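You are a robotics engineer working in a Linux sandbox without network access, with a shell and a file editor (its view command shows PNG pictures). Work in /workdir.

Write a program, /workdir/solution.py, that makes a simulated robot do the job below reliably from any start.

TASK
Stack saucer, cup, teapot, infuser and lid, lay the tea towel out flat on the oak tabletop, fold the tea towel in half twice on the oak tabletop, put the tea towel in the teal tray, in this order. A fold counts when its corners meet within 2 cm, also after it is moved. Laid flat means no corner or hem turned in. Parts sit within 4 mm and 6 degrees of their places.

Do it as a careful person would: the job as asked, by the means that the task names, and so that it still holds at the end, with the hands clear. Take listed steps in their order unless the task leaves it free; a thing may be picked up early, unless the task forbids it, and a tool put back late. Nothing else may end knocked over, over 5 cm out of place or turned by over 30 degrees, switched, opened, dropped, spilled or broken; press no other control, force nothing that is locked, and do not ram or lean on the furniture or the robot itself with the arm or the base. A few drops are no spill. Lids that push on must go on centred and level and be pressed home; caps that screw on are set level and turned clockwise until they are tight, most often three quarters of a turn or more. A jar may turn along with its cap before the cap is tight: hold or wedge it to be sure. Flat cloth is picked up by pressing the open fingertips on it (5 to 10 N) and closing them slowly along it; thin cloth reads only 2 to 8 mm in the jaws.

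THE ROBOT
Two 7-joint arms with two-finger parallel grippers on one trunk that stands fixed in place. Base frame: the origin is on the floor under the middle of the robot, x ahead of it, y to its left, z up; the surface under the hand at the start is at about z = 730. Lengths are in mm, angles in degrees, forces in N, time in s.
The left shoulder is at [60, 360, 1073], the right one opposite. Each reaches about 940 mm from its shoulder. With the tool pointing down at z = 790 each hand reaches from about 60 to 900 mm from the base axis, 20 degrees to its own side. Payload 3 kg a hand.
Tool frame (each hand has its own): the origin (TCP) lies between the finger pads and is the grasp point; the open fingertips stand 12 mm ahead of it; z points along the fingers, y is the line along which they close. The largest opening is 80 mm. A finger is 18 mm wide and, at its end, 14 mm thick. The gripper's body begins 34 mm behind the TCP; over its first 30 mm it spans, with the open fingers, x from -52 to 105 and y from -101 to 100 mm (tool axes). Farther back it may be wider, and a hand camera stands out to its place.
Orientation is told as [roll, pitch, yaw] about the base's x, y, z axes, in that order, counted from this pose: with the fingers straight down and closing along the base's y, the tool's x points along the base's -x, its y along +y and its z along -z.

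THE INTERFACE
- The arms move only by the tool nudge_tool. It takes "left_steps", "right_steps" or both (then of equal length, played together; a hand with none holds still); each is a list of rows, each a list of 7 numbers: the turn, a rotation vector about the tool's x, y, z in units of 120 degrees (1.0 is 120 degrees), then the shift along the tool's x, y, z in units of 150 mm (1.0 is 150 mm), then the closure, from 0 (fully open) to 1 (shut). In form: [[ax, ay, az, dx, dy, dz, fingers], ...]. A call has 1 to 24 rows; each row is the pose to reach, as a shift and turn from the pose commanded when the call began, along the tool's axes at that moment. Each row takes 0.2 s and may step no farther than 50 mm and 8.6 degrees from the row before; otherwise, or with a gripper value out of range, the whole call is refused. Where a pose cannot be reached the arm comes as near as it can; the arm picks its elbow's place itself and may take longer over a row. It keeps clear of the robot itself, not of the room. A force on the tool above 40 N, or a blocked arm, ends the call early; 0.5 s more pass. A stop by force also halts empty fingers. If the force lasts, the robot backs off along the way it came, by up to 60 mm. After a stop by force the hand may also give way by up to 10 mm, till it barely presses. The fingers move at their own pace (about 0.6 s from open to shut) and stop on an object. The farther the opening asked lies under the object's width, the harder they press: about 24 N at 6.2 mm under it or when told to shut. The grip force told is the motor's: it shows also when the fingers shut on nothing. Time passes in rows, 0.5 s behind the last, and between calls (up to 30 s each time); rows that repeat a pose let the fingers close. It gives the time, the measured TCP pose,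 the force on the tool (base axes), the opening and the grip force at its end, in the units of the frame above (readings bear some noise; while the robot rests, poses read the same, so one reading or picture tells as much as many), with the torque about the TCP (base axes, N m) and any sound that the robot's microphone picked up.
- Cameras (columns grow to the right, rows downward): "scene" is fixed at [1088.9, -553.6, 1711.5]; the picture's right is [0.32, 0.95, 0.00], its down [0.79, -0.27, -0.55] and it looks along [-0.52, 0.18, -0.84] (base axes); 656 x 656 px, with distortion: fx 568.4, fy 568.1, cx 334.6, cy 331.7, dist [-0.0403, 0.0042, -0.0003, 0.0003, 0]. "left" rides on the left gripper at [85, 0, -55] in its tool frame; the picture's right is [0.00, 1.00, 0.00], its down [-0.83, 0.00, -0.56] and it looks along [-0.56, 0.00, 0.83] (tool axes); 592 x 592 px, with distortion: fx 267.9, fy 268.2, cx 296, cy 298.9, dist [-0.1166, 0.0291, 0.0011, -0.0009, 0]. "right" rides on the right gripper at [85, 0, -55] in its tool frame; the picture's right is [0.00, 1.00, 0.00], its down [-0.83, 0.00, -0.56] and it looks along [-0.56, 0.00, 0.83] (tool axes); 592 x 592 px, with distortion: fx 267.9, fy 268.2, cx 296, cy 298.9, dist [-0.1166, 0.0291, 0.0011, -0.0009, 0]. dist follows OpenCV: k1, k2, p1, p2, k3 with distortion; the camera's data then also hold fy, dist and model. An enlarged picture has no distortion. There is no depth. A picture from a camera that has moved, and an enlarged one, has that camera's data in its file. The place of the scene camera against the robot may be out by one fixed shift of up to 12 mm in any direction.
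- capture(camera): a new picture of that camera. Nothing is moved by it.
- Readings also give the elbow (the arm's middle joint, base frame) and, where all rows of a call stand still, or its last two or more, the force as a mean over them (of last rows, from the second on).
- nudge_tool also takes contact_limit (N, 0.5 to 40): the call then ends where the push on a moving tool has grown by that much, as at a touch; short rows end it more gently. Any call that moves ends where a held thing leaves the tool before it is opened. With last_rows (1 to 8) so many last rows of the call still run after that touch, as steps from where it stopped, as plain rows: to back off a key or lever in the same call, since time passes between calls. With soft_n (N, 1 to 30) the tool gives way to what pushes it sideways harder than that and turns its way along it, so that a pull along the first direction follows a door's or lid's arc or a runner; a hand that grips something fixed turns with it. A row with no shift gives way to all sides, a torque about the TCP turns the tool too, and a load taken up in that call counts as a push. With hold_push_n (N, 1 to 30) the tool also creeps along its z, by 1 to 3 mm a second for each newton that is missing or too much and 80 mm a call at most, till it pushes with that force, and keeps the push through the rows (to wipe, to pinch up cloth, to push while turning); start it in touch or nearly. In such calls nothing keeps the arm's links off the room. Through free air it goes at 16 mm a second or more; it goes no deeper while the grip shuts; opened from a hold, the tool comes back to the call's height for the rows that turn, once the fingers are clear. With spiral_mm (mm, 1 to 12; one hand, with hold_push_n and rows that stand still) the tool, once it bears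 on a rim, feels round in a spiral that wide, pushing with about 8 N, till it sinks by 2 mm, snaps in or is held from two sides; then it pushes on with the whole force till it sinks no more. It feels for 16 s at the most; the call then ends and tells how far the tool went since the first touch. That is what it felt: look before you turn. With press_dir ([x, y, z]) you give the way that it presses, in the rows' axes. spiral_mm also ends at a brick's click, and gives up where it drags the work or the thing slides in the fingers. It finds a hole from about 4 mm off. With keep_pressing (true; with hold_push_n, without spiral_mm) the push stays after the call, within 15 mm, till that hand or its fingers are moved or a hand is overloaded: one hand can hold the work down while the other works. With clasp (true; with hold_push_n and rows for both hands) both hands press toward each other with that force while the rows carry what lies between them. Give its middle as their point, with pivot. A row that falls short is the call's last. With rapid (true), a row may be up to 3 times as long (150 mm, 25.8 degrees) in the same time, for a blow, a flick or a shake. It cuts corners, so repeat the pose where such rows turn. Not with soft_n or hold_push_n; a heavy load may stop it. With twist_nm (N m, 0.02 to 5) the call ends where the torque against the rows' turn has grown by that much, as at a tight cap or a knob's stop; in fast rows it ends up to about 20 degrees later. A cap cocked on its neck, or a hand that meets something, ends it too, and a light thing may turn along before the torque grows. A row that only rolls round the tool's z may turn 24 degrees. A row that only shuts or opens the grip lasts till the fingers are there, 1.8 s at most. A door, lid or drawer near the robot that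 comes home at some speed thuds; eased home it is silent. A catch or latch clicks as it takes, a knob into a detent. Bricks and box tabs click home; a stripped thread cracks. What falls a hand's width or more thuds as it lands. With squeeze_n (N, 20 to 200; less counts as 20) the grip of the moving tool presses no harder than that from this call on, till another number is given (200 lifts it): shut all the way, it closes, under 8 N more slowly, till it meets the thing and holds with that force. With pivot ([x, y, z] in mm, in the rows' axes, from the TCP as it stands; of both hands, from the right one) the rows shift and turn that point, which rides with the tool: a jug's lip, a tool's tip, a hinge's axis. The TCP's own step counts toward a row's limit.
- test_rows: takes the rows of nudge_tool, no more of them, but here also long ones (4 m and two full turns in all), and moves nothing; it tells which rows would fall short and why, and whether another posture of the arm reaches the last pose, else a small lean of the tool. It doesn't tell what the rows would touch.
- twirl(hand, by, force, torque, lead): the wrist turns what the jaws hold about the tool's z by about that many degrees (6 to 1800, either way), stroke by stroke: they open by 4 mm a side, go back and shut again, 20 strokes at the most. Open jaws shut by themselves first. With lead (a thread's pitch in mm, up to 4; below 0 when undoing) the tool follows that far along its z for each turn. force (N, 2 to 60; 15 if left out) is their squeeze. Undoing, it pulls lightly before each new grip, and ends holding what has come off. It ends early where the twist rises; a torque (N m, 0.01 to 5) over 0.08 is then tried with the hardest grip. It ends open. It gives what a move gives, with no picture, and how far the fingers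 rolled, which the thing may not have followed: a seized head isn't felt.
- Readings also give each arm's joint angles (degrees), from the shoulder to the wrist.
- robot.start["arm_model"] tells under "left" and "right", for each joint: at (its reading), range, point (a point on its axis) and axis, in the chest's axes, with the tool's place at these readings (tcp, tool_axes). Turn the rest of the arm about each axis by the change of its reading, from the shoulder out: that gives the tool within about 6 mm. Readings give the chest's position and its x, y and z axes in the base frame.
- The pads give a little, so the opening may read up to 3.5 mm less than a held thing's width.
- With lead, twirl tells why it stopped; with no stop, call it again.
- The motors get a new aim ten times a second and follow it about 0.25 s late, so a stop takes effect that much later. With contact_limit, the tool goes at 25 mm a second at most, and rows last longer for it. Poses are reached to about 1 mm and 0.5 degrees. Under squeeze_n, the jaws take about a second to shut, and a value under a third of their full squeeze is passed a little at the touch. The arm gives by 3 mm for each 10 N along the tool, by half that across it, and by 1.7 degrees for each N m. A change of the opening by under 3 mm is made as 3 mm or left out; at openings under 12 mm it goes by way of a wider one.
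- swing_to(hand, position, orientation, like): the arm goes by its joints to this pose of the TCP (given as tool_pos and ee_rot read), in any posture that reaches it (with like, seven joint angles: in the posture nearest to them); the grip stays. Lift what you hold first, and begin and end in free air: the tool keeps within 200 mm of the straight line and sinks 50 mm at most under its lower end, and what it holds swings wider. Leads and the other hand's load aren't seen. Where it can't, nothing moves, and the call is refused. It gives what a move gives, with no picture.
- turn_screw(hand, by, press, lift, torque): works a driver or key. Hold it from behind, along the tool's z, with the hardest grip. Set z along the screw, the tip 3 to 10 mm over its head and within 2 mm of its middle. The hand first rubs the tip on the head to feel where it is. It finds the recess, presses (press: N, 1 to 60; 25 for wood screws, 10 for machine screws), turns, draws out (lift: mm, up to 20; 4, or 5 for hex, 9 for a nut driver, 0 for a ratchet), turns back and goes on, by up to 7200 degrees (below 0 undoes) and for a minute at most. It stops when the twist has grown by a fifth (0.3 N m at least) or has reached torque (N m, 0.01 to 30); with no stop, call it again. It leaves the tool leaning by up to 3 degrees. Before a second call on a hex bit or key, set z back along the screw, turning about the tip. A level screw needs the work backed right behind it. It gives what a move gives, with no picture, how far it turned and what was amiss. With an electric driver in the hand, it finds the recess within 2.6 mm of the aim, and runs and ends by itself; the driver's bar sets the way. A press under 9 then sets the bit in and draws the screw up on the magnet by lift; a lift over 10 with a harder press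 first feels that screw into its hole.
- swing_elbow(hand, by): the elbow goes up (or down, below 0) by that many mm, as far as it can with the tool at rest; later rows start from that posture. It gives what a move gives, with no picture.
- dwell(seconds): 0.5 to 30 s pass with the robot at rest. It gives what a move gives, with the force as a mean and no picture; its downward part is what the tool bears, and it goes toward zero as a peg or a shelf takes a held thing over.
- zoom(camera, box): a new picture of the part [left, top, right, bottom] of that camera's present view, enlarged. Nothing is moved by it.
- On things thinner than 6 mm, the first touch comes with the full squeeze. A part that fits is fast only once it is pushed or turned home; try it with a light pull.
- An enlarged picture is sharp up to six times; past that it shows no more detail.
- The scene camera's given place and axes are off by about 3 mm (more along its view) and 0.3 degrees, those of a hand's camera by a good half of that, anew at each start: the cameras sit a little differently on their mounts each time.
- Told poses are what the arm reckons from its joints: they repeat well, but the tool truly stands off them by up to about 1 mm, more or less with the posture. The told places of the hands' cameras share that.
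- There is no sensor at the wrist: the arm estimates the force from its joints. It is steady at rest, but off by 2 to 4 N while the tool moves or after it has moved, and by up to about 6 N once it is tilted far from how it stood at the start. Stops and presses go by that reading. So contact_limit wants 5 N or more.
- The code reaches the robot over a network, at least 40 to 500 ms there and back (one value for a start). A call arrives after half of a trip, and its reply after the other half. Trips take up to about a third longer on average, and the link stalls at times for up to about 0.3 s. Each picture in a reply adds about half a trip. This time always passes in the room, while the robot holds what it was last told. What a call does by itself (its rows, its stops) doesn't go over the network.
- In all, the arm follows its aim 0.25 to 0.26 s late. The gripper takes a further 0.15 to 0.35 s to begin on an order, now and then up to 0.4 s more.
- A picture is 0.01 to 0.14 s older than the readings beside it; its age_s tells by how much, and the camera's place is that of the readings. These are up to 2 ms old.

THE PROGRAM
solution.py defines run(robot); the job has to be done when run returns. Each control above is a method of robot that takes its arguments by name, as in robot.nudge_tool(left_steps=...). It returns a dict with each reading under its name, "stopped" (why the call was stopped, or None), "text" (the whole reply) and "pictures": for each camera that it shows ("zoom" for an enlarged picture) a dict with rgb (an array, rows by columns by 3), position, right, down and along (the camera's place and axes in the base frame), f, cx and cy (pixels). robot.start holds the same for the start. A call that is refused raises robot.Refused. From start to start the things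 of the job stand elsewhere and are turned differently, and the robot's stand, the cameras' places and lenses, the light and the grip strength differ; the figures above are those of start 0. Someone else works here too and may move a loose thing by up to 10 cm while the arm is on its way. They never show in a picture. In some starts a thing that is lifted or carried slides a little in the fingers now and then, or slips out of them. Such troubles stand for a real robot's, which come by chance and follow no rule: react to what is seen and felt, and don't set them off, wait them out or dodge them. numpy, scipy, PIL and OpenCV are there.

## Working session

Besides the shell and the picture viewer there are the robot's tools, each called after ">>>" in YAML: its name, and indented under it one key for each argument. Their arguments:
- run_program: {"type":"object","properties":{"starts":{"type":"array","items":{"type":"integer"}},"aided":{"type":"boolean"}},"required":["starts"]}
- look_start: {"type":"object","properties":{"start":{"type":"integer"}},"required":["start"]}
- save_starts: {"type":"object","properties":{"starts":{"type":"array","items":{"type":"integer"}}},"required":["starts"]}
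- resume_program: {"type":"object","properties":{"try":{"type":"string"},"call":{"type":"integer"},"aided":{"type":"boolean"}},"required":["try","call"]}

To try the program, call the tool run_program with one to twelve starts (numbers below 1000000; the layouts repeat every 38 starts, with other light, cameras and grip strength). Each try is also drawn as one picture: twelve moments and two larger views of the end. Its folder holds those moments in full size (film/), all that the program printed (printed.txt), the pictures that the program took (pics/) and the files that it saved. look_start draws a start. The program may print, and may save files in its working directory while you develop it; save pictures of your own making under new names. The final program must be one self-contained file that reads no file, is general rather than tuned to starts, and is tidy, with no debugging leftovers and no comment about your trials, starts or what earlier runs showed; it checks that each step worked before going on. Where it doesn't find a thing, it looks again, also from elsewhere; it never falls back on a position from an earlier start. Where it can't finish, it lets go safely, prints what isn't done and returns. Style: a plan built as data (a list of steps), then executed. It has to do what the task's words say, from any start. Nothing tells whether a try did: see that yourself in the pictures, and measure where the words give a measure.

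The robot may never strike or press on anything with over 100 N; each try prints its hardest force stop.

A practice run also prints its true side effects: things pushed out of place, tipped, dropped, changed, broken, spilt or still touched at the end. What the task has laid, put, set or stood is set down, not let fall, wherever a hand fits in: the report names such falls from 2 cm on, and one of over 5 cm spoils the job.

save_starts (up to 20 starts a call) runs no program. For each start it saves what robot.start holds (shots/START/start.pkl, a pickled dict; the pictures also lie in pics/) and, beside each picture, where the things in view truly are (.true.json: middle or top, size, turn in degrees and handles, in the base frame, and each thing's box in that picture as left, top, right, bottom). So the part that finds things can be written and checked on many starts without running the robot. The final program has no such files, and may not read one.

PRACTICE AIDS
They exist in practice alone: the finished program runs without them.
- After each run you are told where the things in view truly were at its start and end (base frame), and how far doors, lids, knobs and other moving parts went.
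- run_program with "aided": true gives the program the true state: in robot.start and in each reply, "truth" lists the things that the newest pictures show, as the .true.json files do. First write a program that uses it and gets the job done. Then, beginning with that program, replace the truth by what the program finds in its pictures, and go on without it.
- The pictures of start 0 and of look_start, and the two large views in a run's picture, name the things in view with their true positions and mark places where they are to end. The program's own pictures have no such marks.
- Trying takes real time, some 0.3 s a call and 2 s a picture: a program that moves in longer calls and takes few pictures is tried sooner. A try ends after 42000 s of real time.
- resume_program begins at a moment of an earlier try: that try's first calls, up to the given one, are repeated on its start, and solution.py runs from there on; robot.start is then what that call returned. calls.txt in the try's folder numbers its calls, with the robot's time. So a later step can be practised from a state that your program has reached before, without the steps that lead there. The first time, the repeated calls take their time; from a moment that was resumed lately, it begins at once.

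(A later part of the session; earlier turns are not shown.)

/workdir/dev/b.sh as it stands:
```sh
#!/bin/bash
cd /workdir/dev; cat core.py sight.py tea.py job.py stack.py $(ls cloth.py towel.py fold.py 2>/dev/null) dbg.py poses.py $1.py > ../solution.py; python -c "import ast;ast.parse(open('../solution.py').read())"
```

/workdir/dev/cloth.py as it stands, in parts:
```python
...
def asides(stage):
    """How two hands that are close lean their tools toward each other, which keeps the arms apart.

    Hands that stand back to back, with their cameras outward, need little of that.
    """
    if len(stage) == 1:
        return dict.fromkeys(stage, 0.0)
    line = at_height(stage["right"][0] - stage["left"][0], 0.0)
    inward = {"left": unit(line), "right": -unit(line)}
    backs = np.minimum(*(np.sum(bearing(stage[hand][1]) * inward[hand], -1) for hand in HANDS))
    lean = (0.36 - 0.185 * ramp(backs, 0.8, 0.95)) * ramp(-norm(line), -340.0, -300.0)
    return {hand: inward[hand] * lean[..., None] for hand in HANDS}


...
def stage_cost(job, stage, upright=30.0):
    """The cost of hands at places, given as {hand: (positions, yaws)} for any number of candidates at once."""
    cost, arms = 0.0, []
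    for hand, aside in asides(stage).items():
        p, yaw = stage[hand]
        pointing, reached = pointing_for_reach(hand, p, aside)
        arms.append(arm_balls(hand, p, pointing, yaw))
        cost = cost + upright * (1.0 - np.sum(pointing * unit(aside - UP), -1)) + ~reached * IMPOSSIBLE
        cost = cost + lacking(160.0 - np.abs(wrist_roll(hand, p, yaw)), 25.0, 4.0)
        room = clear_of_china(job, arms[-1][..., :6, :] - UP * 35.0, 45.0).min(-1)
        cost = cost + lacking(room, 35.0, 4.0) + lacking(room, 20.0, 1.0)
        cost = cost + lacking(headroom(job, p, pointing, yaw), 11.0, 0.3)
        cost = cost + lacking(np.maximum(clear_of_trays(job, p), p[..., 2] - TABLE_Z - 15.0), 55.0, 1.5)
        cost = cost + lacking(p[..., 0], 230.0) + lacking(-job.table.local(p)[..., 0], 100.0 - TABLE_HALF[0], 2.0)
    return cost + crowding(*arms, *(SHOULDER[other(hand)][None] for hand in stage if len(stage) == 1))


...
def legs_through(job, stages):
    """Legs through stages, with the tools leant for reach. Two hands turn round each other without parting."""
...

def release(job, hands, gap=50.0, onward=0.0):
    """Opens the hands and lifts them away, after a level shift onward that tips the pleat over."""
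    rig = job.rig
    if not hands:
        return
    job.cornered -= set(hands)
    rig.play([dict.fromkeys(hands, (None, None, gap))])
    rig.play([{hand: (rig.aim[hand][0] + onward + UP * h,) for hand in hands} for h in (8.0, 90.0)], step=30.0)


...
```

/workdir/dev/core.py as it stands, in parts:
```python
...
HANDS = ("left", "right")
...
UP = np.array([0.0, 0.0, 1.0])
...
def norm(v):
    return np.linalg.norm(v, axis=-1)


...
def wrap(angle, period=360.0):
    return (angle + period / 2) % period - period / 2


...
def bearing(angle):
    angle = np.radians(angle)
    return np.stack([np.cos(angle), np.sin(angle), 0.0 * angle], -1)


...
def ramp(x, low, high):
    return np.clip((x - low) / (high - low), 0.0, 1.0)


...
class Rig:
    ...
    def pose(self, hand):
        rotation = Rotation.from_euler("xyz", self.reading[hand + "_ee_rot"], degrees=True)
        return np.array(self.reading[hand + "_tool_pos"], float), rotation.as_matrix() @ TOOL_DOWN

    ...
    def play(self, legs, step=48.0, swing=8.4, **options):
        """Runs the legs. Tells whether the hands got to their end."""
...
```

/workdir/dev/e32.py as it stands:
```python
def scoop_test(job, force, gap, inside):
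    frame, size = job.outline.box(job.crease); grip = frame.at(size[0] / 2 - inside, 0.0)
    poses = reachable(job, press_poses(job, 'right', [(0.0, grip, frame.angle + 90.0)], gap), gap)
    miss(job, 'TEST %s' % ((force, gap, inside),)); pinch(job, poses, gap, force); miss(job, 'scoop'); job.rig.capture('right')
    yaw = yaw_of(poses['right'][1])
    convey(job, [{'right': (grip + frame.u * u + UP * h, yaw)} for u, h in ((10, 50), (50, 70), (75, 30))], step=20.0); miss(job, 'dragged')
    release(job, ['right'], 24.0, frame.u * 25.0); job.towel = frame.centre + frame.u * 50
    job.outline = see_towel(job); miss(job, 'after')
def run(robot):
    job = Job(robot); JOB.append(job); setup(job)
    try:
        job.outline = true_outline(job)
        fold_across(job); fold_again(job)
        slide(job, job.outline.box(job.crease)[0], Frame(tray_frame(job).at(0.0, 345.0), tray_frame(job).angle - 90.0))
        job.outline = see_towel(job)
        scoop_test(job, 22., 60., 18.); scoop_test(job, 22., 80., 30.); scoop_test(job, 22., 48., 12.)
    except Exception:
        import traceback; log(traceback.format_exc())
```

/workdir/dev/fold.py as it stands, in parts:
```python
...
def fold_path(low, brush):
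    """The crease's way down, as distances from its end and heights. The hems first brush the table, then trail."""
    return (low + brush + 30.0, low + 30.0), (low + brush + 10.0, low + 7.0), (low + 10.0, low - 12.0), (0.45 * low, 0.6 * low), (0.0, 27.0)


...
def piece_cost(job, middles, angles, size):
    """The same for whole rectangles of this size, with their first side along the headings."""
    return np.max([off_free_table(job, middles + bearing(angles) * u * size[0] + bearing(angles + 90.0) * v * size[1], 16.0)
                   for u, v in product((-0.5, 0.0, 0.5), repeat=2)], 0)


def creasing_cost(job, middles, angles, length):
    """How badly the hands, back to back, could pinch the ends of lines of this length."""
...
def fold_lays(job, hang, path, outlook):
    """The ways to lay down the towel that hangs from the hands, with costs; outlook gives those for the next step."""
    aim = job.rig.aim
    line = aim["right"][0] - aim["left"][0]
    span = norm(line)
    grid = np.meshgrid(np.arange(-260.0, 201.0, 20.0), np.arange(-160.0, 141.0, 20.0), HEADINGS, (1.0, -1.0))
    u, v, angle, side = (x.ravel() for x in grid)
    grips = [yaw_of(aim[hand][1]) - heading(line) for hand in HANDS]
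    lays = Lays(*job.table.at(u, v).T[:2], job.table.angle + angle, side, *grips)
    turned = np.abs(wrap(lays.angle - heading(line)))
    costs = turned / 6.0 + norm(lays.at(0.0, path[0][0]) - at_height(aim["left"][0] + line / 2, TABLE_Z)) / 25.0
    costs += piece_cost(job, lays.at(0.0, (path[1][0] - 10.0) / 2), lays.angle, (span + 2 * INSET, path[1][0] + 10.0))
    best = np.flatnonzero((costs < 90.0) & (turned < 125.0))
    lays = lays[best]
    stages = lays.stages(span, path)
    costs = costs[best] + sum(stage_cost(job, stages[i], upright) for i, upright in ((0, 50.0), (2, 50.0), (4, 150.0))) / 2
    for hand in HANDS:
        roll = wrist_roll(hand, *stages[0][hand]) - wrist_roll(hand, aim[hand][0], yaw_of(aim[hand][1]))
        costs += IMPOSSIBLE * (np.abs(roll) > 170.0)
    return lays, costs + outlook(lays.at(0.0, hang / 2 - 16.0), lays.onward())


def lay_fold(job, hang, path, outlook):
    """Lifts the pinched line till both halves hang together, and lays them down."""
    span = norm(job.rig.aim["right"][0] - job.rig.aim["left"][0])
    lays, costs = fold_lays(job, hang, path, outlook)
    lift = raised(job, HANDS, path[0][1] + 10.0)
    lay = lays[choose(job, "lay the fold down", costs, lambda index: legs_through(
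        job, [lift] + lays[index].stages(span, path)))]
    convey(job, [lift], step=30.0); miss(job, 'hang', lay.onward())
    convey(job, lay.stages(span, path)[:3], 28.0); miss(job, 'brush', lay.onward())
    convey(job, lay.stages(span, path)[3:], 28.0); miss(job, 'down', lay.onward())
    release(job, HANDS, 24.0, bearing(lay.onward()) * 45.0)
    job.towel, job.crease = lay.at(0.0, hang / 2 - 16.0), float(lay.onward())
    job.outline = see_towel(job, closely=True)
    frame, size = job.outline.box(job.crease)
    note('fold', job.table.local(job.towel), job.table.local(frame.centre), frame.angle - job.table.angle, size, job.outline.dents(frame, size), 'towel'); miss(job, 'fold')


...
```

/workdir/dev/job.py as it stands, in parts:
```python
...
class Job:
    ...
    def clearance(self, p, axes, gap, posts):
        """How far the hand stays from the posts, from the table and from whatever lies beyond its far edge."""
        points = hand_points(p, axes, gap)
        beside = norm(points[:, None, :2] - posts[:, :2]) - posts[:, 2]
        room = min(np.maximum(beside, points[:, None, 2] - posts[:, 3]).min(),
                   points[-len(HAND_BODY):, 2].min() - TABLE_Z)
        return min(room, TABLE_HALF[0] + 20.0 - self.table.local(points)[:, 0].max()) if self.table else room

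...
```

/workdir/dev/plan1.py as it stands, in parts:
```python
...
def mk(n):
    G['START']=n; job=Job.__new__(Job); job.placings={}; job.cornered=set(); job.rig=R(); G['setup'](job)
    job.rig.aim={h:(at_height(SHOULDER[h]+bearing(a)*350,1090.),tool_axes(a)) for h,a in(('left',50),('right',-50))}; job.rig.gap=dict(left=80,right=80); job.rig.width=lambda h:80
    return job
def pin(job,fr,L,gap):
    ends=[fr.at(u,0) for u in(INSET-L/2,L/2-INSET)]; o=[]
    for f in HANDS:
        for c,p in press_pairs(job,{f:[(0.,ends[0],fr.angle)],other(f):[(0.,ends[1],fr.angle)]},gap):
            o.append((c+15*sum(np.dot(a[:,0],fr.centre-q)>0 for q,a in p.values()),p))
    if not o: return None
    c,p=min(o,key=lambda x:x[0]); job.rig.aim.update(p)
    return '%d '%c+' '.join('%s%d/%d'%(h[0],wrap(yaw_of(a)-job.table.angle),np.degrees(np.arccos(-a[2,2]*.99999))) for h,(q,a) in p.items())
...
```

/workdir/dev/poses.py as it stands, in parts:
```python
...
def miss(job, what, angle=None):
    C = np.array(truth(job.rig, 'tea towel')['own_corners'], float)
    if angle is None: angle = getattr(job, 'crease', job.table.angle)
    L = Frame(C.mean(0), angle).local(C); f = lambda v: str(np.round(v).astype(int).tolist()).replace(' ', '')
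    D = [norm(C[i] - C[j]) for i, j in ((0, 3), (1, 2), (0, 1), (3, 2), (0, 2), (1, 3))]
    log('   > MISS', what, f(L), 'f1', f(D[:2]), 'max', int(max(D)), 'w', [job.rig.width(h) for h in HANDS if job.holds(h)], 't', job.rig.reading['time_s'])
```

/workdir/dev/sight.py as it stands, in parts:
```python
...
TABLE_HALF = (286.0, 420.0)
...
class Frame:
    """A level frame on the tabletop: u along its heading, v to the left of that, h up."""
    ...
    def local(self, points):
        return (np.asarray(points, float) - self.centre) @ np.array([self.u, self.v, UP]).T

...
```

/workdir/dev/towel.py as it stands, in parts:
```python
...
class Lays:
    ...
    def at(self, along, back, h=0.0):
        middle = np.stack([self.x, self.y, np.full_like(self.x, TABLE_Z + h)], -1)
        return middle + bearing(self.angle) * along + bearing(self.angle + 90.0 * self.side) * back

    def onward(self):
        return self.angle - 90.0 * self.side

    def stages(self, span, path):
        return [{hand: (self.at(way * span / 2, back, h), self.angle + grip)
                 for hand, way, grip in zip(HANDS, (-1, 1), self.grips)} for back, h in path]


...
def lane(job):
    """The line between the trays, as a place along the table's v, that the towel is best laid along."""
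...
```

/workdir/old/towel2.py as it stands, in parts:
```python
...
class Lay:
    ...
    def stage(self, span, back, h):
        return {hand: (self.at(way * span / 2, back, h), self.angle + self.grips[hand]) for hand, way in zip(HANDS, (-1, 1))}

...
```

```bash
cd /workdir; python - <<'E'
import re
def sub(f,a,b,n=1):
    s=open(f).read(); assert s.count(a)>=1,(f,a); open(f,'w').write(s.replace(a,b))
sub('dev/job.py','TABLE_HALF[0] + 20.0 - self.table','TABLE_HALF[0] - self.table')
sub('dev/cloth.py','100.0 - TABLE_HALF[0], 2.0)','125.0 - TABLE_HALF[0], 2.0)')
sub('dev/fold.py','''    return (low + brush + 30.0, low + 30.0), (low + brush + 10.0, low + 7.0), (low + 10.0, low - 12.0), (0.45 * low, 0.6 * low), (0.0, 27.0)''',
'''    return ((low + brush + 30.0, low + 30.0), (low + brush + 10.0, low + 7.0), (low + 10.0, low - 12.0),
            (0.45 * low, 0.6 * low), (0.0, 27.0), (-45.0, 35.0))''')
sub('dev/fold.py','((0, 50.0), (2, 50.0), (4, 150.0))) / 2','((0, 50.0), (2, 50.0), (4, 150.0), (5, 10.0))) / 2')
sub('dev/fold.py','''lay.stages(span, path)[3:], 28.0); miss(job, 'down', lay.onward())
    release(job, HANDS, 24.0, bearing(lay.onward()) * 45.0)''','''lay.stages(span, path)[3:5], 28.0); miss(job, 'down', lay.onward())
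    release(job, HANDS, 24.0, lay.stages(span, path)[5:])''')
sub('dev/cloth.py','''def release(job, hands, gap=50.0, onward=0.0):
    """Opens the hands and lifts them away, after a level shift onward that tips the pleat over."""''','''def release(job, hands, gap=50.0, onward=()):
    """Opens the hands and lifts them away, after going onward through any stages, which tips the pleat over."""''')
sub('dev/cloth.py','''    rig.play([{hand: (rig.aim[hand][0] + onward + UP * h,) for hand in hands} for h in (8.0, 90.0)], step=30.0)''',
'''    legs = legs_through(job, onward) or [{hand: (rig.aim[hand][0] + UP * 8.0,) for hand in hands}]
    rig.play(legs + [{hand: (pose[0] + UP * 80.0,) for hand, pose in legs[-1].items()}], step=30.0)''')
sub('dev/e32.py',"release(job, ['right'], 24.0, frame.u * 25.0)","release(job, ['right'], 24.0, [{'right': (grip + frame.u * 100 + UP * 38, yaw)}])")
E
grep -n "TABLE_HALF\s*=\|TRAY_HALF\s*=\|TRAY_RIM\s*=" dev/*.py | head; cat dev/plan1.py; dev/b.sh e32; cd /tmp; time python /workdir/dev/plan1.py 2>&1 | tail -40
```

```text
dev/sight.py:5:TABLE_HALF = (286.0, 420.0)
dev/sight.py:6:TRAY_HALF = (125.0, 91.0)
dev/sight.py:7:TRAY_RIM = 35.0
dev/sight.py:9:TEA_TRAY_HALF = (175.0, 120.0)
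dev/sight.py:10:TEA_TRAY_RIM = 14.0
import sys,numpy as np,time
G={'__name__':'sol'}; exec(compile(open('/workdir/solution.py').read(),'solution.py','exec'),G); globals().update(G)
class R: pass
def mk(n):
    G['START']=n; job=Job.__new__(Job); job.placings={}; job.cornered=set(); job.rig=R(); G['setup'](job)
    job.rig.aim={h:(at_height(SHOULDER[h]+bearing(a)*350,1090.),tool_axes(a)) for h,a in(('left',50),('right',-50))}; job.rig.gap=dict(left=80,right=80); job.rig.width=lambda h:80
    return job
def pin(job,fr,L,gap):
    ends=[fr.at(u,0) for u in(INSET-L/2,L/2-INSET)]; o=[]
    for f in HANDS:
        for c,p in press_pairs(job,{f:[(0.,ends[0],fr.angle)],other(f):[(0.,ends[1],fr.angle)]},gap):
            o.append((c+15*sum(np.dot(a[:,0],fr.centre-q)>0 for q,a in p.values()),p))
    if not o: return None
    c,p=min(o,key=lambda x:x[0]); job.rig.aim.update(p)
    return '%d '%c+' '.join('%s%d/%d'%(h[0],wrap(yaw_of(a)-job.table.angle),np.degrees(np.arccos(-a[2,2]*.99999))) for h,(q,a) in p.items())
if __name__=='sol' or 1:
  for n in (0,4,32,1,3,26,7,2,10,9,12):
    job=mk(n); T=job.table; ln=lane(job); t=time.time()
    s='%d lane%d p1 %s'%(n,ln,pin(job,Frame(T.at(-88,ln),T.angle+90),270,50.))
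    if 'None' not in s:
        lays,c=fold_lays(job,196.,fold_path(194.,55.),lambda m,cr:np.minimum(creasing_cost(job,m,cr,196.),80.)); l=lays[np.argmin(c)]; m=l.at(0,90.); cr=float(l.angle-90*l.side)
        s+=' | lay1 %d mid%s crease%d (%d)'%(c.min(),T.local(m)[:2].astype(int),wrap(cr-T.angle),creasing_cost(job,m,cr,196.)); s+=' p2 %s'%pin(job,Frame(m,cr),196,76.)
        if 'None' not in s:
            lays,c=fold_lays(job,135.,fold_path(116.,110.),lambda m,cr:boarding_cost(job,m,cr)); l=lays[np.argmin(c)]; s+=' | lay2 %d mid%s crease%d'%(c.min(),T.local(l.at(0,60.))[:2].astype(int),wrap(l.angle-90*l.side-T.angle))
    print(s,'%.1fs'%(time.time()-t))
0 lane11 p1 None 0.1s
4 lane13 p1 None 0.0s
32 lane-18 p1 68 l-90/10 r90/0 | lay1 280 mid[-170  -40] crease-180 (66) p2 84 l0/10 r-180/10 | lay2 93 mid[-200  -80] crease-180 1.1s
1 lane-42 p1 17 l-90/0 r90/0 | lay1 57 mid[-170  -60] crease-180 (37) p2 41 l-180/10 r0/10 | lay2 71 mid[-180  -60] crease-180 1.0s
3 lane-18 p1 64 l-90/10 r90/0 | lay1 89 mid[ 30 -40] crease0 (10092) p2 74 l-180/30 r-180/10 | lay2 87 mid[-180  -20] crease-90 1.0s
26 lane-30 p1 36 l-90/0 r90/0 | lay1 45 mid[ 10 -60] crease0 (34) p2 38 l-180/10 r0/10 | lay2 70 mid[ 40 -40] crease0 1.0s
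7 lane-22 p1 53 l-90/10 r90/0 | lay1 59 mid[-170  -60] crease-180 (36) p2 39 l-180/10 r0/10 | lay2 66 mid[ 42 -55] crease15 1.0s
2 lane-18 p1 48 l90/0 r90/0 | lay1 218 mid[-169  -20] crease-180 (7) p2 18 l-180/0 r0/10 | lay2 31 mid[-120  -40] crease-90 1.0s
10 lane-21 p1 55 l-90/10 r90/0 | lay1 38 mid[-169  -60] crease-180 (7) p2 20 l-180/0 r0/10 | lay2 39 mid[-140  -40] crease-90 1.0s
9 lane-22 p1 46 l90/0 r90/0 | lay1 195 mid[-169  -20] crease-180 (7) p2 18 l-180/0 r0/10 | lay2 32 mid[-120  -40] crease-90 1.1s
12 lane-20 p1 55 l90/0 r90/0 | lay1 205 mid[-169  -20] crease-180 (7) p2 20 l-180/0 r0/10 | lay2 34 mid[-140  -40] crease-90 1.0s
real	0m10.223s
user	0m9.747s
sys	0m0.395s
```

```bash
cd /tmp; cat > /workdir/dev/plan2.py <<'E'
src=open('/workdir/dev/plan1.py').read().split("if __name__")[0]; exec(src)
for n in (3,9,32):
    job=mk(n); T=job.table; ln=lane(job); print(n,pin(job,Frame(T.at(-88,ln),T.angle+90),270,50.))
    path=fold_path(194.,55.); lays,c=fold_lays(job,196.,path,lambda m,cr:0*cr)
    seen=set()
    for i in np.argsort(c):
        l=lays[i]; k=int(wrap(l.onward()-T.angle))
        if k in seen: continue
        seen.add(k); st=l.stages(228.,path)
        print('  ',k,int(c[i]),T.local(l.at(0,0))[:2].astype(int),[int(stage_cost(job,st[j],up)) for j,up in((0,50),(2,50),(4,150),(5,10))],'piece',int(piece_cost(job,l.at(0,124.5),l.angle,(270,269))),'next',int(creasing_cost(job,l.at(0,82),l.onward(),196.)))
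        if len(seen)>3: break
E
python /workdir/dev/plan2.py
```

```text
3 64 l-90/10 r90/0
   0 9 [120 -39] [0, 0, 4, 8] piece 0 next 10093
   -90 79 [-140 -100] [7, 11, 12, 15] piece 32 next 3644
   -180 157 [-260  -60] [0, 0, 35, 246] piece 11 next 28
   -105 165 [   0 -140] [127, 15, 26, 117] piece 1 next 2379
9 46 l90/0 r90/0
   -180 188 [-260  -20] [32, 15, 308, 12] piece 0 next 7
   15 868 [  0 -20] [0, 0, 1483, 139] piece 46 next 7
   165 1121 [-239    0] [94, 69, 979, 1037] piece 23 next 10
   30 2274 [ 0 40] [17, 4, 2546, 1852] piece 52 next 7
32 68 l-90/10 r90/0
   -180 213 [-260  -40] [0, 0, 393, 24] piece 0 next 66
   -105 418 [-160 -120] [20, 25, 40, 593] piece 59 next 2383
   0 501 [100 -19] [0, 0, 963, 32] piece 0 next 49
   -165 653 [-200  -60] [0, 0, 1108, 181] piece 0 next 79
```

```bash
cd /workdir; python - <<'E'
def sub(f,a,b,n=1):
    s=open(f).read(); assert s.count(a)>=1,(f,a); open(f,'w').write(s.replace(a,b))
sub('dev/cloth.py','''    backs = np.minimum(*(np.sum(bearing(stage[hand][1]) * inward[hand], -1) for hand in HANDS))
    lean = (0.36 - 0.185 * ramp(backs, 0.8, 0.95)) * ramp(-norm(line), -340.0, -300.0)
''','''    backs = sum(ramp(np.sum(bearing(stage[hand][1]) * inward[hand], -1), 0.8, 0.95) for hand in HANDS)
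    lean = 0.36 * ramp(304.0 - 62.0 * backs - norm(line), 0.0, 55.0)
''')
E
dev/b.sh e32; cd /tmp; python /workdir/dev/plan2.py; python /workdir/dev/plan1.py
```

```text
3 64 l-90/10 r90/0
   0 7 [120 -39] [0, 0, 0, 8] piece 0 next 10095
   -180 21 [-260  -60] [0, 0, 7, 2] piece 11 next 30
   -15 37 [ 80 -39] [0, 0, 0, 7] piece 26 next 39
   -165 50 [-240  -40] [0, 0, 32, 0] piece 26 next 19
9 46 l90/0 r90/0
   -180 33 [-260  -40] [35, 17, 3, 3] piece 0 next 7
   0 49 [  0 -20] [3, 3, 31, 45] piece 0 next 7
   -165 61 [-239  -40] [12, 3, 11, 26] piece 26 next 7
   15 95 [  0 -20] [23, 11, 18, 23] piece 46 next 7
32 68 l-90/10 r90/0
   -165 130 [-220  -40] [4, 6, 35, 144] piece 26 next 77
   -180 153 [-260  -40] [0, 3, 256, 38] piece 0 next 90
   -15 286 [ 40 -40] [6, 1, 282, 212] piece 26 next 65
   0 419 [ 40 -80] [44, 12, 664, 6] piece 48 next 2653
0 lane11 p1 None 0.0s
4 lane13 p1 None 0.0s
32 lane-18 p1 68 l-90/10 r90/0 | lay1 207 mid[-133  -16] crease-165 (76) p2 90 l15/0 r15/20 | lay2 94 mid[-180  -60] crease-180 1.1s
1 lane-42 p1 17 l-90/0 r90/0 | lay1 45 mid[-170  -60] crease-180 (38) p2 41 l-180/10 r0/10 | lay2 71 mid[-180  -60] crease-180 1.0s
3 lane-18 p1 64 l-90/10 r90/0 | lay1 52 mid[-170  -60] crease-180 (31) p2 36 l-180/10 r0/10 | lay2 63 mid[ 40 -60] crease0 1.0s
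26 lane-30 p1 36 l-90/0 r90/0 | lay1 47 mid[ 10 -60] crease0 (36) p2 38 l-180/10 r0/10 | lay2 70 mid[ 40 -60] crease0 1.0s
7 lane-22 p1 53 l-90/10 r90/0 | lay1 47 mid[-170  -60] crease-180 (38) p2 39 l-180/10 r0/10 | lay2 67 mid[ 42 -55] crease15 0.9s
2 lane-18 p1 48 l90/0 r90/0 | lay1 44 mid[-170  -39] crease-180 (7) p2 18 l-180/0 r0/10 | lay2 32 mid[-120  -40] crease-90 1.0s
10 lane-21 p1 55 l-90/10 r90/0 | lay1 32 mid[-169  -60] crease-180 (7) p2 20 l-180/0 r0/10 | lay2 40 mid[-140  -40] crease-90 0.9s
9 lane-22 p1 46 l90/0 r90/0 | lay1 41 mid[-170  -39] crease-180 (7) p2 18 l-180/0 r0/10 | lay2 33 mid[-120  -40] crease-90 1.0s
12 lane-20 p1 55 l90/0 r90/0 | lay1 68 mid[-169  -20] crease-180 (7) p2 20 l-180/0 r0/10 | lay2 34 mid[-140  -40] crease-90 1.0s
```

>>> resume_program:
  try: "042_start3"
  call: 106
  aided: true

```text
start 3: the program ran to its end; ended at 340 s after 94 calls; force stops 3, the hardest at 69 N; side effects: ts basket was pushed out of place; picture: runs/058_start3/film.png
truly, at the start (base frame, mm): blue-rimmed saucer middle [435.0, 180.0, 741.0], turned -90.0 degrees; wide teacup middle [570.0, 180.0, 759.0], turned 90.0 degrees; little teapot middle [658.0, 257.0, 770.0], turned -90.0 degrees; tea infuser middle [505.0, 303.0, 758.0], turned -90.0 degrees; teapot lid middle [418.0, 303.0, 748.0], turned -90.0 degrees; tea towel middle [617.0, -49.0, 748.0], its own corners [[552.0, -31.0, 731.0], [529.0, -118.0, 742.0], [539.0, -50.0, 770.0], [708.0, 47.0, 731.0]], 29% lying open; oak tabletop top [611.0, -50.0, 730.0], turned -90.0 degrees; basket top [537.0, -345.0, 734.0], turned -93.0 degrees; teal tray middle [537.0, -345.0, 747.0], turned -93.0 degrees; wooden tea tray middle [540.0, 228.0, 737.0], turned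 -90.0 degrees
truly, at the end (base frame, mm): blue-rimmed saucer middle [435.0, 180.0, 741.0], turned -90.0 degrees; wide teacup middle [570.0, 180.0, 759.0], turned 90.0 degrees; little teapot middle [658.0, 257.0, 770.0], turned -90.0 degrees; tea infuser middle [505.0, 303.0, 758.0], turned -90.0 degrees; teapot lid middle [418.0, 303.0, 748.0], turned -90.0 degrees; tea towel middle [560.0, -258.0, 736.0], its own corners [[665.0, -197.0, 731.0], [578.0, -205.0, 735.0], [635.0, -168.0, 733.0], [641.0, -163.0, 731.0]], 28% lying open; oak tabletop top [611.0, -50.0, 730.0], turned -90.0 degrees; basket top [549.0, -422.0, 734.0], turned -88.0 degrees; teal tray middle [549.0, -422.0, 747.0], turned -88.0 degrees
truly, parts that move: coffee mill drawer slides from 0 (shut) to 70 (open) mm: -0 at the start, -0 to -0 on the way, -0 at the end
```

```bash
cd /workdir; d=$(ls -d runs/* | tail -1); echo $d; grep -E "^   >|STOP|Trace|Error|Failed" $d/log.txt | cut -c1-230
```

```text
runs/058_start3
   > ends ([-80.9, -137.5, 0.0] [-86.1, 94.5, 0.0]) TRUE[[118,-154,3],[112,121,1],[-285,110,1],[-279,-163,3]] 1.0
   > reach 0 59.66 ((l [-86.1, 94.5] -88.72 10.00) (r [-80.9, -137.5] -268.72 0.08))
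   > pinch (2.50 2.50) TRUE[[96,-147,3],[53,126,1],[-259,117,1],[-258,-160,3]] 0.86
   > choose lay the fold down 57.28 10.32 ((l [-305.0, 56.0, 35.0] -89) (r [-305.0, -176.0, 35.0] 90))
   > convey TRUE[[-62,-145,40],[-75,94,63],[-72,119,44],[-73,-156,38]] 0.1
   > MISS hang [[-8,123,40],[4,-116,63],[1,-141,44],[3,134,38]] f1 [16,32] max 275 w [2.5, 2.5] t 191.6
   > convey TRUE[[-8,-183,1],[-39,56,10],[-25,80,1],[-15,-196,1]] 0.15
   > MISS brush [[-14,122,1],[17,-117,10],[3,-141,1],[-7,135,1]] f1 [15,29] max 276 w [2.5, 2.5] t 194.1
   > convey TRUE[[-84,-182,7],[-116,59,2],[-97,84,1],[-86,-195,1]] 0.47
   > MISS down [[-12,124,7],[20,-118,2],[1,-142,1],[-10,136,1]] f1 [14,31] max 279 w [2.5, 2.5] t 196.8
   > TRUE[[-84,-182,7],[-115,58,2],[-96,84,2],[-86,-195,1]] 0.51 outline(51% sure 1.00)
   > fold [-188.0, -59.5, 2.0] [-188.2, -58.4, 0.0] -178.41 [195.7, 274.9] ([3.7, 1.6, 7.0, 1.3] 4.51) TRUE[[-84,-182,7],[-115,58,2],[-96,84,2],[-86,-195,1]] 0.51
   > MISS fold [[-11,123,7],[20,-117,2],[1,-143,2],[-9,136,1]] f1 [14,32] max 279 w [] t 212.2
   > within 27.96 66.39
   > ends ([-111.4, -55.5, 0.0] [-265.0, -61.2, 0.0]) TRUE[[-84,-182,7],[-115,58,2],[-96,84,2],[-86,-195,1]] 0.51
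   > reach 0 34.48 ((l [-111.4, -55.5] -177.90 10.00) (r [-265.0, -61.2] 2.10 10.00))
#26 nudge_tool L[10] [500.4, -106.9, 747.1] [0.0, -9.8, -177.9] F[-2.02, 2.08, 12.78] w5.8/14 R[10] [346.1, -111.8, 746.2] [0.1, -10.0, 2.5] F[0.54, -0.28, 12.97] w11.2/1 t=226.8 real=86 STOP stopped in row 10 (right hand): the fo
#27 nudge_tool L[4] [500.0, -107.3, 746.8] [0.1, -9.7, -177.9] F[-3.47, 2.8, 11.11] w4.3/23 R[4] [346.8, -111.3, 745.8] [0.1, -10.1, 2.6] F[1.97, -0.52, 12.42] w4.3/6 t=228.5 real=33 STOP stopped in row 4 (right hand): the force o
   > pinch (4.00 4.30) TRUE[[-78,-139,3],[-120,30,2],[-96,52,2],[-90,-173,1]] 0.4
   > MISS pinch2 [[-18,82,3],[24,-88,2],[0,-110,2],[-6,116,1]] f1 [36,33] max 225 w [4.0, 4.3] t 230.2
   > choose lay the fold down 64.51 18.01 ((l [145.0, 16.0, 35.0] -89) (r [145.0, -136.0, 35.0] 91))
   > convey TRUE[[-81,-56,56],[-133,-47,42],[-107,-44,24],[-99,-55,21]] 0.08
   > MISS hang [[24,-5,56],[-28,3,42],[-2,6,24],[6,-4,21]] f1 [39,32] max 54 w [4.0, 4.3] t 232.9
   > convey TRUE[[-34,49,5],[-68,7,5],[-84,27,2],[-84,30,1]] 0.14
   > MISS brush [[34,21,5],[0,-21,5],[-16,-1,2],[-16,2,1]] f1 [54,26] max 54 w [4.0, 4.3] t 237.4
   > convey TRUE[[21,47,1],[2,-8,5],[-18,24,3],[-19,27,1]] 0.23
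   > MISS down [[24,24,1],[6,-30,5],[-14,1,3],[-16,4,1]] f1 [45,38] max 58 w [4.0, 4.3] t 239.4
   > TRUE[[20,47,1],[5,-3,4],[-19,18,3],[-21,25,1]] 0.28 outline(29% sure 1.00)
   > fold [61.2, -61.1, 2.0] [62.0, -62.8, 0.0] 6.09 [150.6, 207.3] ([12.6, 9.1, 16.9, 9.9] 11.92) TRUE[[20,47,1],[5,-3,4],[-19,18,3],[-21,25,1]] 0.28
   > MISS fold [[24,25,1],[9,-25,4],[-15,-4,3],[-17,3,1]] f1 [47,32] max 52 w [] t 259.2
   > reach 0 1.31 ((r [62.0, -62.8] -263.91 0.08))
   > TRUE[[61,74,1],[13,95,4],[38,117,3],[45,117,1]] 0.28 outline(29% sure 1.00)
   > reach 0 0.01 ((r [-59.4, -12.1] -2.25 0.08))
   > MISS TEST (22.0, 60.0, 18.0) [[23,26,1],[10,-25,4],[-16,-4,3],[-17,3,1]] f1 [46,33] max 52 w [] t 277.2
   > pinch (2.90) TRUE[[59,74,1],[-4,98,5],[34,117,3],[41,117,1]] 0.26
   > MISS scoop [[23,31,1],[9,-35,5],[-16,-1,3],[-17,6,1]] f1 [47,43] max 67 w [2.9] t 288.1
   > convey TRUE[[39,25,1],[-29,37,5],[6,62,3],[14,64,1]] 0.26
   > MISS dragged [[17,35,1],[16,-34,5],[-15,-4,3],[-18,4,1]] f1 [46,43] max 69 w [2.9] t 290.8
   > TRUE[[39,26,1],[-29,37,5],[6,62,3],[14,64,1]] 0.27 outline(27% sure 1.00)
   > MISS after [[16,34,1],[16,-34,5],[-14,-4,3],[-18,4,1]] f1 [45,43] max 69 w [] t 296.5
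   > reach 0 7.33 ((r [-56.3, -74.6] 7.99 0.08))
   > MISS TEST (22.0, 80.0, 30.0) [[16,34,1],[16,-34,5],[-14,-4,3],[-18,4,1]] f1 [45,43] max 69 w [] t 296.5
#70 nudge_tool R[10] [556.9, -118.8, 745.5] [2.2, -0.4, 8.5] F[-2.7, 1.0, 19.08] w39.2/0 t=304.3 real=30 STOP stopped in row 8 (right hand): the held thing left the tool; the commanded pose is now the measured one stops so far: 2,
   > pinch (9.40) TRUE[[44,11,1],[-48,18,5],[12,45,3],[19,48,1]] 0.24
   > MISS scoop [[13,40,1],[21,-52,5],[-15,3,3],[-19,9,1]] f1 [45,66] max 92 w [9.4] t 309.5
   > convey TRUE[[58,-77,1],[-30,-63,6],[29,-48,6],[36,-41,1]] 0.23
   > MISS dragged [[14,37,1],[14,-52,6],[-10,4,6],[-18,10,1]] f1 [42,61] max 89 w [9.0] t 312.1
   > TRUE[[58,-76,1],[-29,-71,6],[30,-45,3],[37,-40,1]] 0.27 outline(28% sure 1.00)
   > MISS after [[12,36,1],[21,-50,6],[-14,4,3],[-20,10,1]] f1 [42,65] max 87 w [] t 317.8
   > reach 0 36.78 ((r [-44.6, -190.8] 2.79 0.08))
   > MISS TEST (22.0, 48.0, 12.0) [[12,36,1],[21,-50,6],[-14,4,3],[-20,10,1]] f1 [42,65] max 87 w [] t 317.8
#84 nudge_tool R[10] [566.7, -240.2, 746.5] [0.0, -0.1, 2.6] F[-1.08, 0.42, 4.75] w47.9/0 t=323.2 real=13 STOP stopped in row 2 (right hand): the force on the tool passed its limit at 40 N (the readings are from after the stop); t
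   > pinch (5.40) TRUE[[60,-80,1],[-34,-84,5],[32,-50,3],[39,-45,1]] 0.26
   > MISS scoop [[9,38,1],[28,-54,5],[-16,5,3],[-22,11,1]] f1 [41,74] max 94 w [5.4] t 331.3
   > convey TRUE[[54,-147,1],[-34,-159,5],[24,-118,3],[30,-113,1]] 0.26
   > MISS dragged [[7,37,1],[33,-48,5],[-17,3,3],[-23,8,1]] f1 [42,71] max 88 w [5.4] t 333.9
   > TRUE[[54,-147,1],[-33,-155,5],[24,-118,3],[30,-113,1]] 0.28 outline(28% sure 1.00)
   > MISS after [[8,37,1],[30,-48,5],[-16,3,3],[-22,8,1]] f1 [42,68] max 87 w [] t 339.5
```

```bash
cd /workdir; ls runs/058_start3 runs/058_start3/shots runs/058_start3/pics | head -70; sed -n 1,45p runs/058_start3/log.txt | grep "^#" | cut -c1-260; cat dev/crop.py
```

```text
runs/058_start3:
calls.txt
film
film.png
log.txt
pics
printed.txt
shots
solution.py

runs/058_start3/pics:
132_right.json
132_right.png
154_right.json
154_right.png
156_right.json
156_right.png
179_right.json
179_right.png
182_right.json
182_right.png
193_right.json
193_right.png
200_right.json
200_right.png
207_right.json
207_right.png
216_right.json
216_right.png
222_right.json
222_right.png
231_right.json
231_right.png
237_right.json
237_right.png

runs/058_start3/shots:
019.pkl
019.png
021.pkl
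021.png
041.pkl
041.png
043.pkl
043.png
053.pkl
053.png
060.pkl
060.png
066.pkl
066.png
074.pkl
074.png
080.pkl
080.png
088.pkl
088.png
094.pkl
094.png
#2 nudge_tool L[21] [526.8, 44.7, 839.0] [0.1, 10.1, -88.5] F[-1.8, 0.5, 1.5] w49.7/0 R[21] [530.1, -187.7, 804.0] [0.2, -0.1, 91.4] F[0.9, 1.6, 0.8] w49.7/0 t=179.3 real=13 
#3 nudge_tool L[2] [526.7, 44.4, 806.9] [0.1, 10.1, -88.5] F[-0.8, 2.6, 1.3] w49.7/0 R[2] [530.0, -187.4, 804.0] [0.2, -0.1, 91.4] F[0.4, 1.1, 1.0] w49.7/0 t=181.1 real=4 
#4 nudge_tool L[3] [527.2, 44.6, 750.4] [0.1, 10.1, -88.5] F[1.2, 0.2, 1.4] w49.7/0 R[3] [530.4, -187.7, 747.8] [0.2, -0.1, 91.4] F[0.1, 1.3, 1.4] w49.7/0 t=182.4 real=4 
#5 nudge_tool L[10] [527.8, 44.1, 744.8] [0.3, 9.6, -88.7] F[-0.74, 1.33, 7.5] w2.5/23 R[10] [531.5, -186.1, 744.0] [-0.1, -0.1, 91.2] F[0.64, 0.15, 7.95] w2.5/23 t=186.9 real=38 
#6 nudge_tool L[1] [527.2, 45.5, 748.0] [0.2, 9.8, -88.6] F[-0.4, 0.0, 0.7] w2.5/23 R[1] [529.6, -186.6, 747.3] [0.2, -0.1, 91.2] F[-0.1, 2.1, 0.8] w2.5/23 t=187.8 real=12 
#7 nudge_tool L[1] [527.1, 45.5, 748.1] [0.2, 9.8, -88.6] F[-0.48, 0.05, 0.84] w2.5/23 R[1] [529.7, -186.6, 747.5] [0.2, -0.1, 91.2] F[-0.16, 2.27, 0.91] w2.5/23 t=188.7 real=10 
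#9 nudge_tool L[8] [527.1, 44.3, 964.8] [0.1, 0.3, -88.6] F[-0.7, 2.5, 0.0] w2.5/23 R[8] [529.2, -186.7, 964.2] [-0.1, -0.1, 91.3] F[0.8, 0.5, 0.7] w2.5/23 t=191.6 real=33 
#10 nudge_tool L[9] [554.1, 5.7, 911.4] [0.0, 0.4, -89.1] F[-0.5, 1.4, 2.3] w2.5/23 R[9] [554.7, -225.4, 912.5] [-0.3, 0.0, 90.9] F[0.7, 0.4, 0.8] w2.5/23 t=194.1 real=36 
#11 nudge_tool L[10] [350.5, 6.3, 756.9] [-0.3, 0.2, -89.5] F[-0.5, 1.3, 1.4] w2.5/22 R[10] [351.2, -226.7, 756.3] [-0.4, 0.0, 90.9] F[0.5, 1.9, 0.5] w2.5/23 t=196.8 real=41 
#12 nudge_tool L[1] [350.4, 6.3, 756.7] [0.1, 0.0, -89.5] F[-0.8, 1.02, 1.03] w23.8/0 R[1] [351.3, -226.7, 756.4] [-0.3, 0.0, 90.9] F[0.54, 1.49, 0.33] w23.4/0 t=198.1 real=18 
#13 nudge_tool L[5] [305.6, 5.9, 844.7] [0.1, -0.1, -89.5] F[-0.7, 2.3, 1.2] w23.8/0 R[5] [305.7, -226.9, 843.6] [6.9, 3.9, 91.1] F[0.7, 0.6, 0.1] w23.4/0 t=199.8 real=15 
#15 nudge_tool L[21] [283.6, 627.8, 1091.7] [0.2, -0.3, 50.2] F[-1.4, 1.4, 0.3] w79.9/0 t=205.5 real=15 
#16 nudge_tool L[1] [284.6, 627.3, 1091.8] [0.1, -0.3, 50.1] F[-1.24, 1.88, 0.39] w79.9/0 t=206.4 real=4 
#18 nudge_tool R[9] [432.0, -110.0, 1089.6] [0.0, 0.4, 135.2] F[-0.1, 0.4, 0.6] w79.9/0 t=209.1 real=8 
#19 capture right real=2 
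#20 nudge_tool R[11] [432.0, -109.7, 1089.5] [-0.1, -0.3, -45.0] F[-0.7, -0.1, 0.6] w79.9/0 t=212.2 real=9 
#21 capture right real=4 
#23 nudge_tool L[21] [584.9, 142.7, 876.3] [-6.5, -3.8, -120.6] F[-0.8, 1.1, 1.5] w79.9/0 R[21] [366.4, -109.1, 875.7] [1.5, -7.7, -9.9] F[0.1, 0.5, -0.1] w79.9/0 t=218.3 real=15 
#24 nudge_tool L[8] [498.7, -106.0, 805.3] [0.0, -9.9, -178.1] F[0.7, 2.4, 1.1] w79.9/0 R[8] [345.9, -111.8, 804.7] [0.0, -10.5, 2.2] F[0.4, 0.6, 0.4] w79.9/0 t=220.5 real=8 
#25 nudge_tool L[3] [499.0, -106.0, 748.9] [0.1, -9.9, -178.0] F[0.0, 1.7, 1.2] w79.9/0 R[3] [346.2, -112.0, 749.0] [0.0, -10.3, 2.0] F[0.3, 0.9, 0.9] w79.9/0 t=221.9 real=11 
#26 nudge_tool L[10] [500.4, -106.9, 747.1] [0.0, -9.8, -177.9] F[-2.02, 2.08, 12.78] w5.8/14 R[10] [346.1, -111.8, 746.2] [0.1, -10.0, 2.5] F[0.54, -0.28, 12.97] w11.2/1 t=226.8 real=86 STOP stopped in row 10 (right hand): the force on the tool passed its lim
#27 nudge_tool L[4] [500.0, -107.3, 746.8] [0.1, -9.7, -177.9] F[-3.47, 2.8, 11.11] w4.3/23 R[4] [346.8, -111.3, 745.8] [0.1, -10.1, 2.6] F[1.97, -0.52, 12.42] w4.3/6 t=228.5 real=33 STOP stopped in row 4 (right hand): the force on the tool passed its limit at
#28 nudge_tool L[1] [500.3, -107.0, 754.2] [0.1, -9.8, -177.9] F[-1.0, 0.9, 0.7] w4.0/23 R[1] [346.5, -111.3, 753.8] [0.1, -10.1, 2.6] F[0.7, 0.6, 0.4] w4.3/6 t=229.4 real=14  stops so far: 2, the hardest at 69 N
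#29 nudge_tool L[1] [500.6, -107.4, 754.7] [0.1, -9.7, -178.0] F[-0.99, 1.14, 0.62] w4.0/23 R[1] [346.7, -111.4, 754.2] [0.1, -10.2, 2.6] F[0.86, 0.29, 0.55] w4.3/5 t=230.2 real=14  stops so far: 2, the hardest at 69 N
#31 nudge_tool L[5] [500.9, -107.5, 886.8] [0.1, -9.8, -177.9] F[-1.0, 1.3, 0.2] w4.0/22 R[5] [347.6, -112.1, 886.7] [0.0, -9.4, 2.8] F[1.3, 0.6, -0.4] w4.3/6 t=232.9 real=34  stops so far: 2, the hardest at 69 N
import cv2,numpy as np,sys
ims=[]; S=int(sys.argv[2]); n=int(sys.argv[1])
for f in sys.argv[3:]:
    im=cv2.imread(f); h=cv2.cvtColor(im,cv2.COLOR_BGR2HSV); m=((h[...,0]>20)&(h[...,0]<34)&(h[...,1]>170)).astype(np.uint8)
    k,l,st,c=cv2.connectedComponentsWithStats(m)
    if k>1:
        i=1+np.argmax(st[1:,4]); x,y=(st[i,:2]+st[i,2:4]//2); r=max(int(max(st[i,2:4])*0.58),40)
        im=cv2.copyMakeBorder(im,400,400,400,400,0)[y+400-r:y+400+r,x+400-r:x+400+r]
    im=cv2.resize(im,(S,S),interpolation=cv2.INTER_CUBIC); cv2.putText(im,f.split('/')[1][4:]+' '+f[-7:-4],(3,13),0,0.45,(0,0,255),1); ims.append(im)
while len(ims)%n: ims.append(0*ims[0])
cv2.imwrite('/workdir/view/a.png',np.vstack([np.hstack(ims[i:i+n]) for i in range(0,len(ims),n)]))
```

View /workdir/runs/058_start3/film.png

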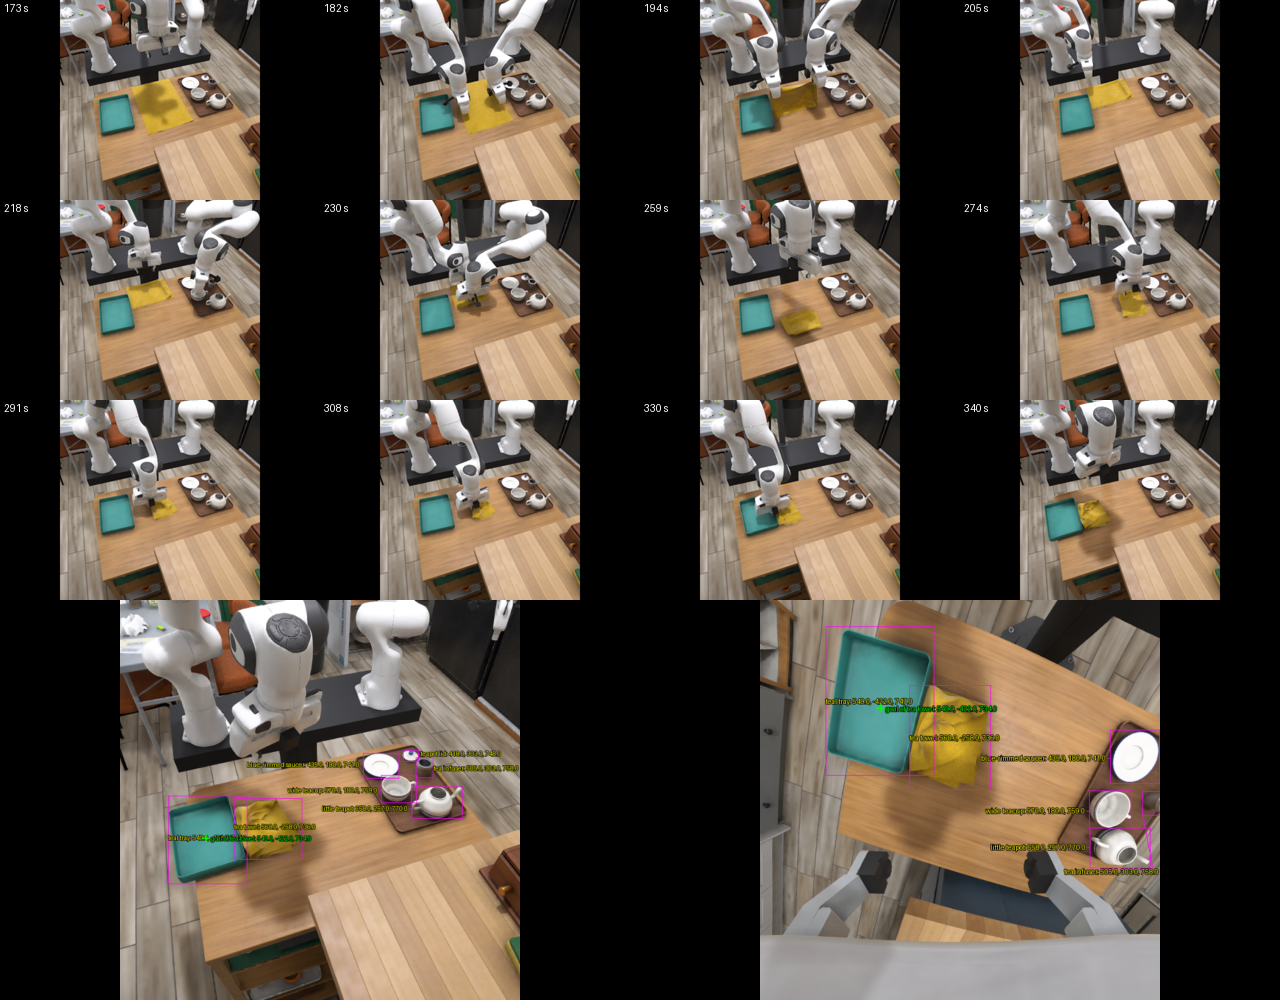

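```bash
cd /workdir; python dev/crop.py 2 500 runs/058_start3/shots/019.png runs/058_start3/shots/021.png runs/058_start3/shots/041.png runs/058_start3/shots/043.png; grep -E "^#2[67] " runs/058_start3/log.txt | cut -c200-700; grep -E "pinch|MISS" runs/057_start3/log.txt runs/053_start3/log.txt | cut -c1-200
```

```text
 in row 10 (right hand): the force on the tool passed its limit at 69 N (the readings are from after the stop); the commanded pose is now the measured one stops so far: 1, the hardest at 69 N
row 4 (right hand): the force on the tool passed its limit at 52 N (the readings are from after the stop); the commanded pose is now the measured one stops so far: 2, the hardest at 69 N
runs/057_start3/log.txt:   > pinch (2.90 2.90) TRUE[[97,-157,3],[94,120,1],[-262,113,1],[-258,-163,3]] 0.92
runs/057_start3/log.txt:   > MISS hang [[41,-114,41],[-39,107,45],[-36,127,45],[33,-120,41]] f1 [10,20] max 256 w [2.9, 2.9] t 193.9
runs/057_start3/log.txt:   > MISS brush [[7,-121,1],[15,118,9],[5,133,1],[-26,-130,1]] f1 [34,20] max 264 w [2.9, 2.9] t 196.2
runs/057_start3/log.txt:   > MISS down [[0,-140,1],[7,139,1],[-1,139,2],[-6,-138,4]] f1 [7,9] max 279 w [2.9, 2.9] t 198.9
runs/053_start3/log.txt:   > pinch (2.90 2.50) TRUE[[97,-148,3],[81,127,1],[-250,123,1],[-259,-154,3]] 0.88
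runs/053_start3/log.txt:   > MISS hang pairs [34,-261,-17] [25,-271,-12] cross [6,-2,2] max 272 t 195.8
runs/053_start3/log.txt:   > MISS fold pairs [270,-37,6] [270,-43,0] cross [-3,6,4] max 276 t 219.1
runs/053_start3/log.txt:   > pinch (5.00 4.00) TRUE[[130,2,5],[-71,30,2],[-68,27,1],[133,-6,1]] 0.37
runs/053_start3/log.txt:   > MISS pinch2 pairs [201,-28,3] [201,-33,0] cross [-3,6,2] max 207 t 238.6
runs/053_start3/log.txt:   > MISS hang pairs [25,-6,-3] [19,-13,-2] cross [5,8,6] max 27 t 240.9
runs/053_start3/log.txt:   > MISS fold pairs [37,4,0] [11,-13,0] cross [8,8,0] max 37 t 262.2
runs/053_start3/log.txt:   > MISS slid pairs [1,-34,0] [-14,-9,0] cross [6,-10,0] max 34 t 279.8
runs/053_start3/log.txt:   > pinch (4.30) TRUE[[37,-49,1],[31,-29,4],[34,-21,1],[22,-28,1]] 0.24
runs/053_start3/log.txt:   > MISS scoop pairs [6,-20,-3] [-12,-7,0] cross [6,-14,2] max 28 t 293.1
runs/053_start3/log.txt:   > MISS tray pairs [4,-2,-4] [-12,0,-3] cross [9,-16,0] max 24 t 306.6
```

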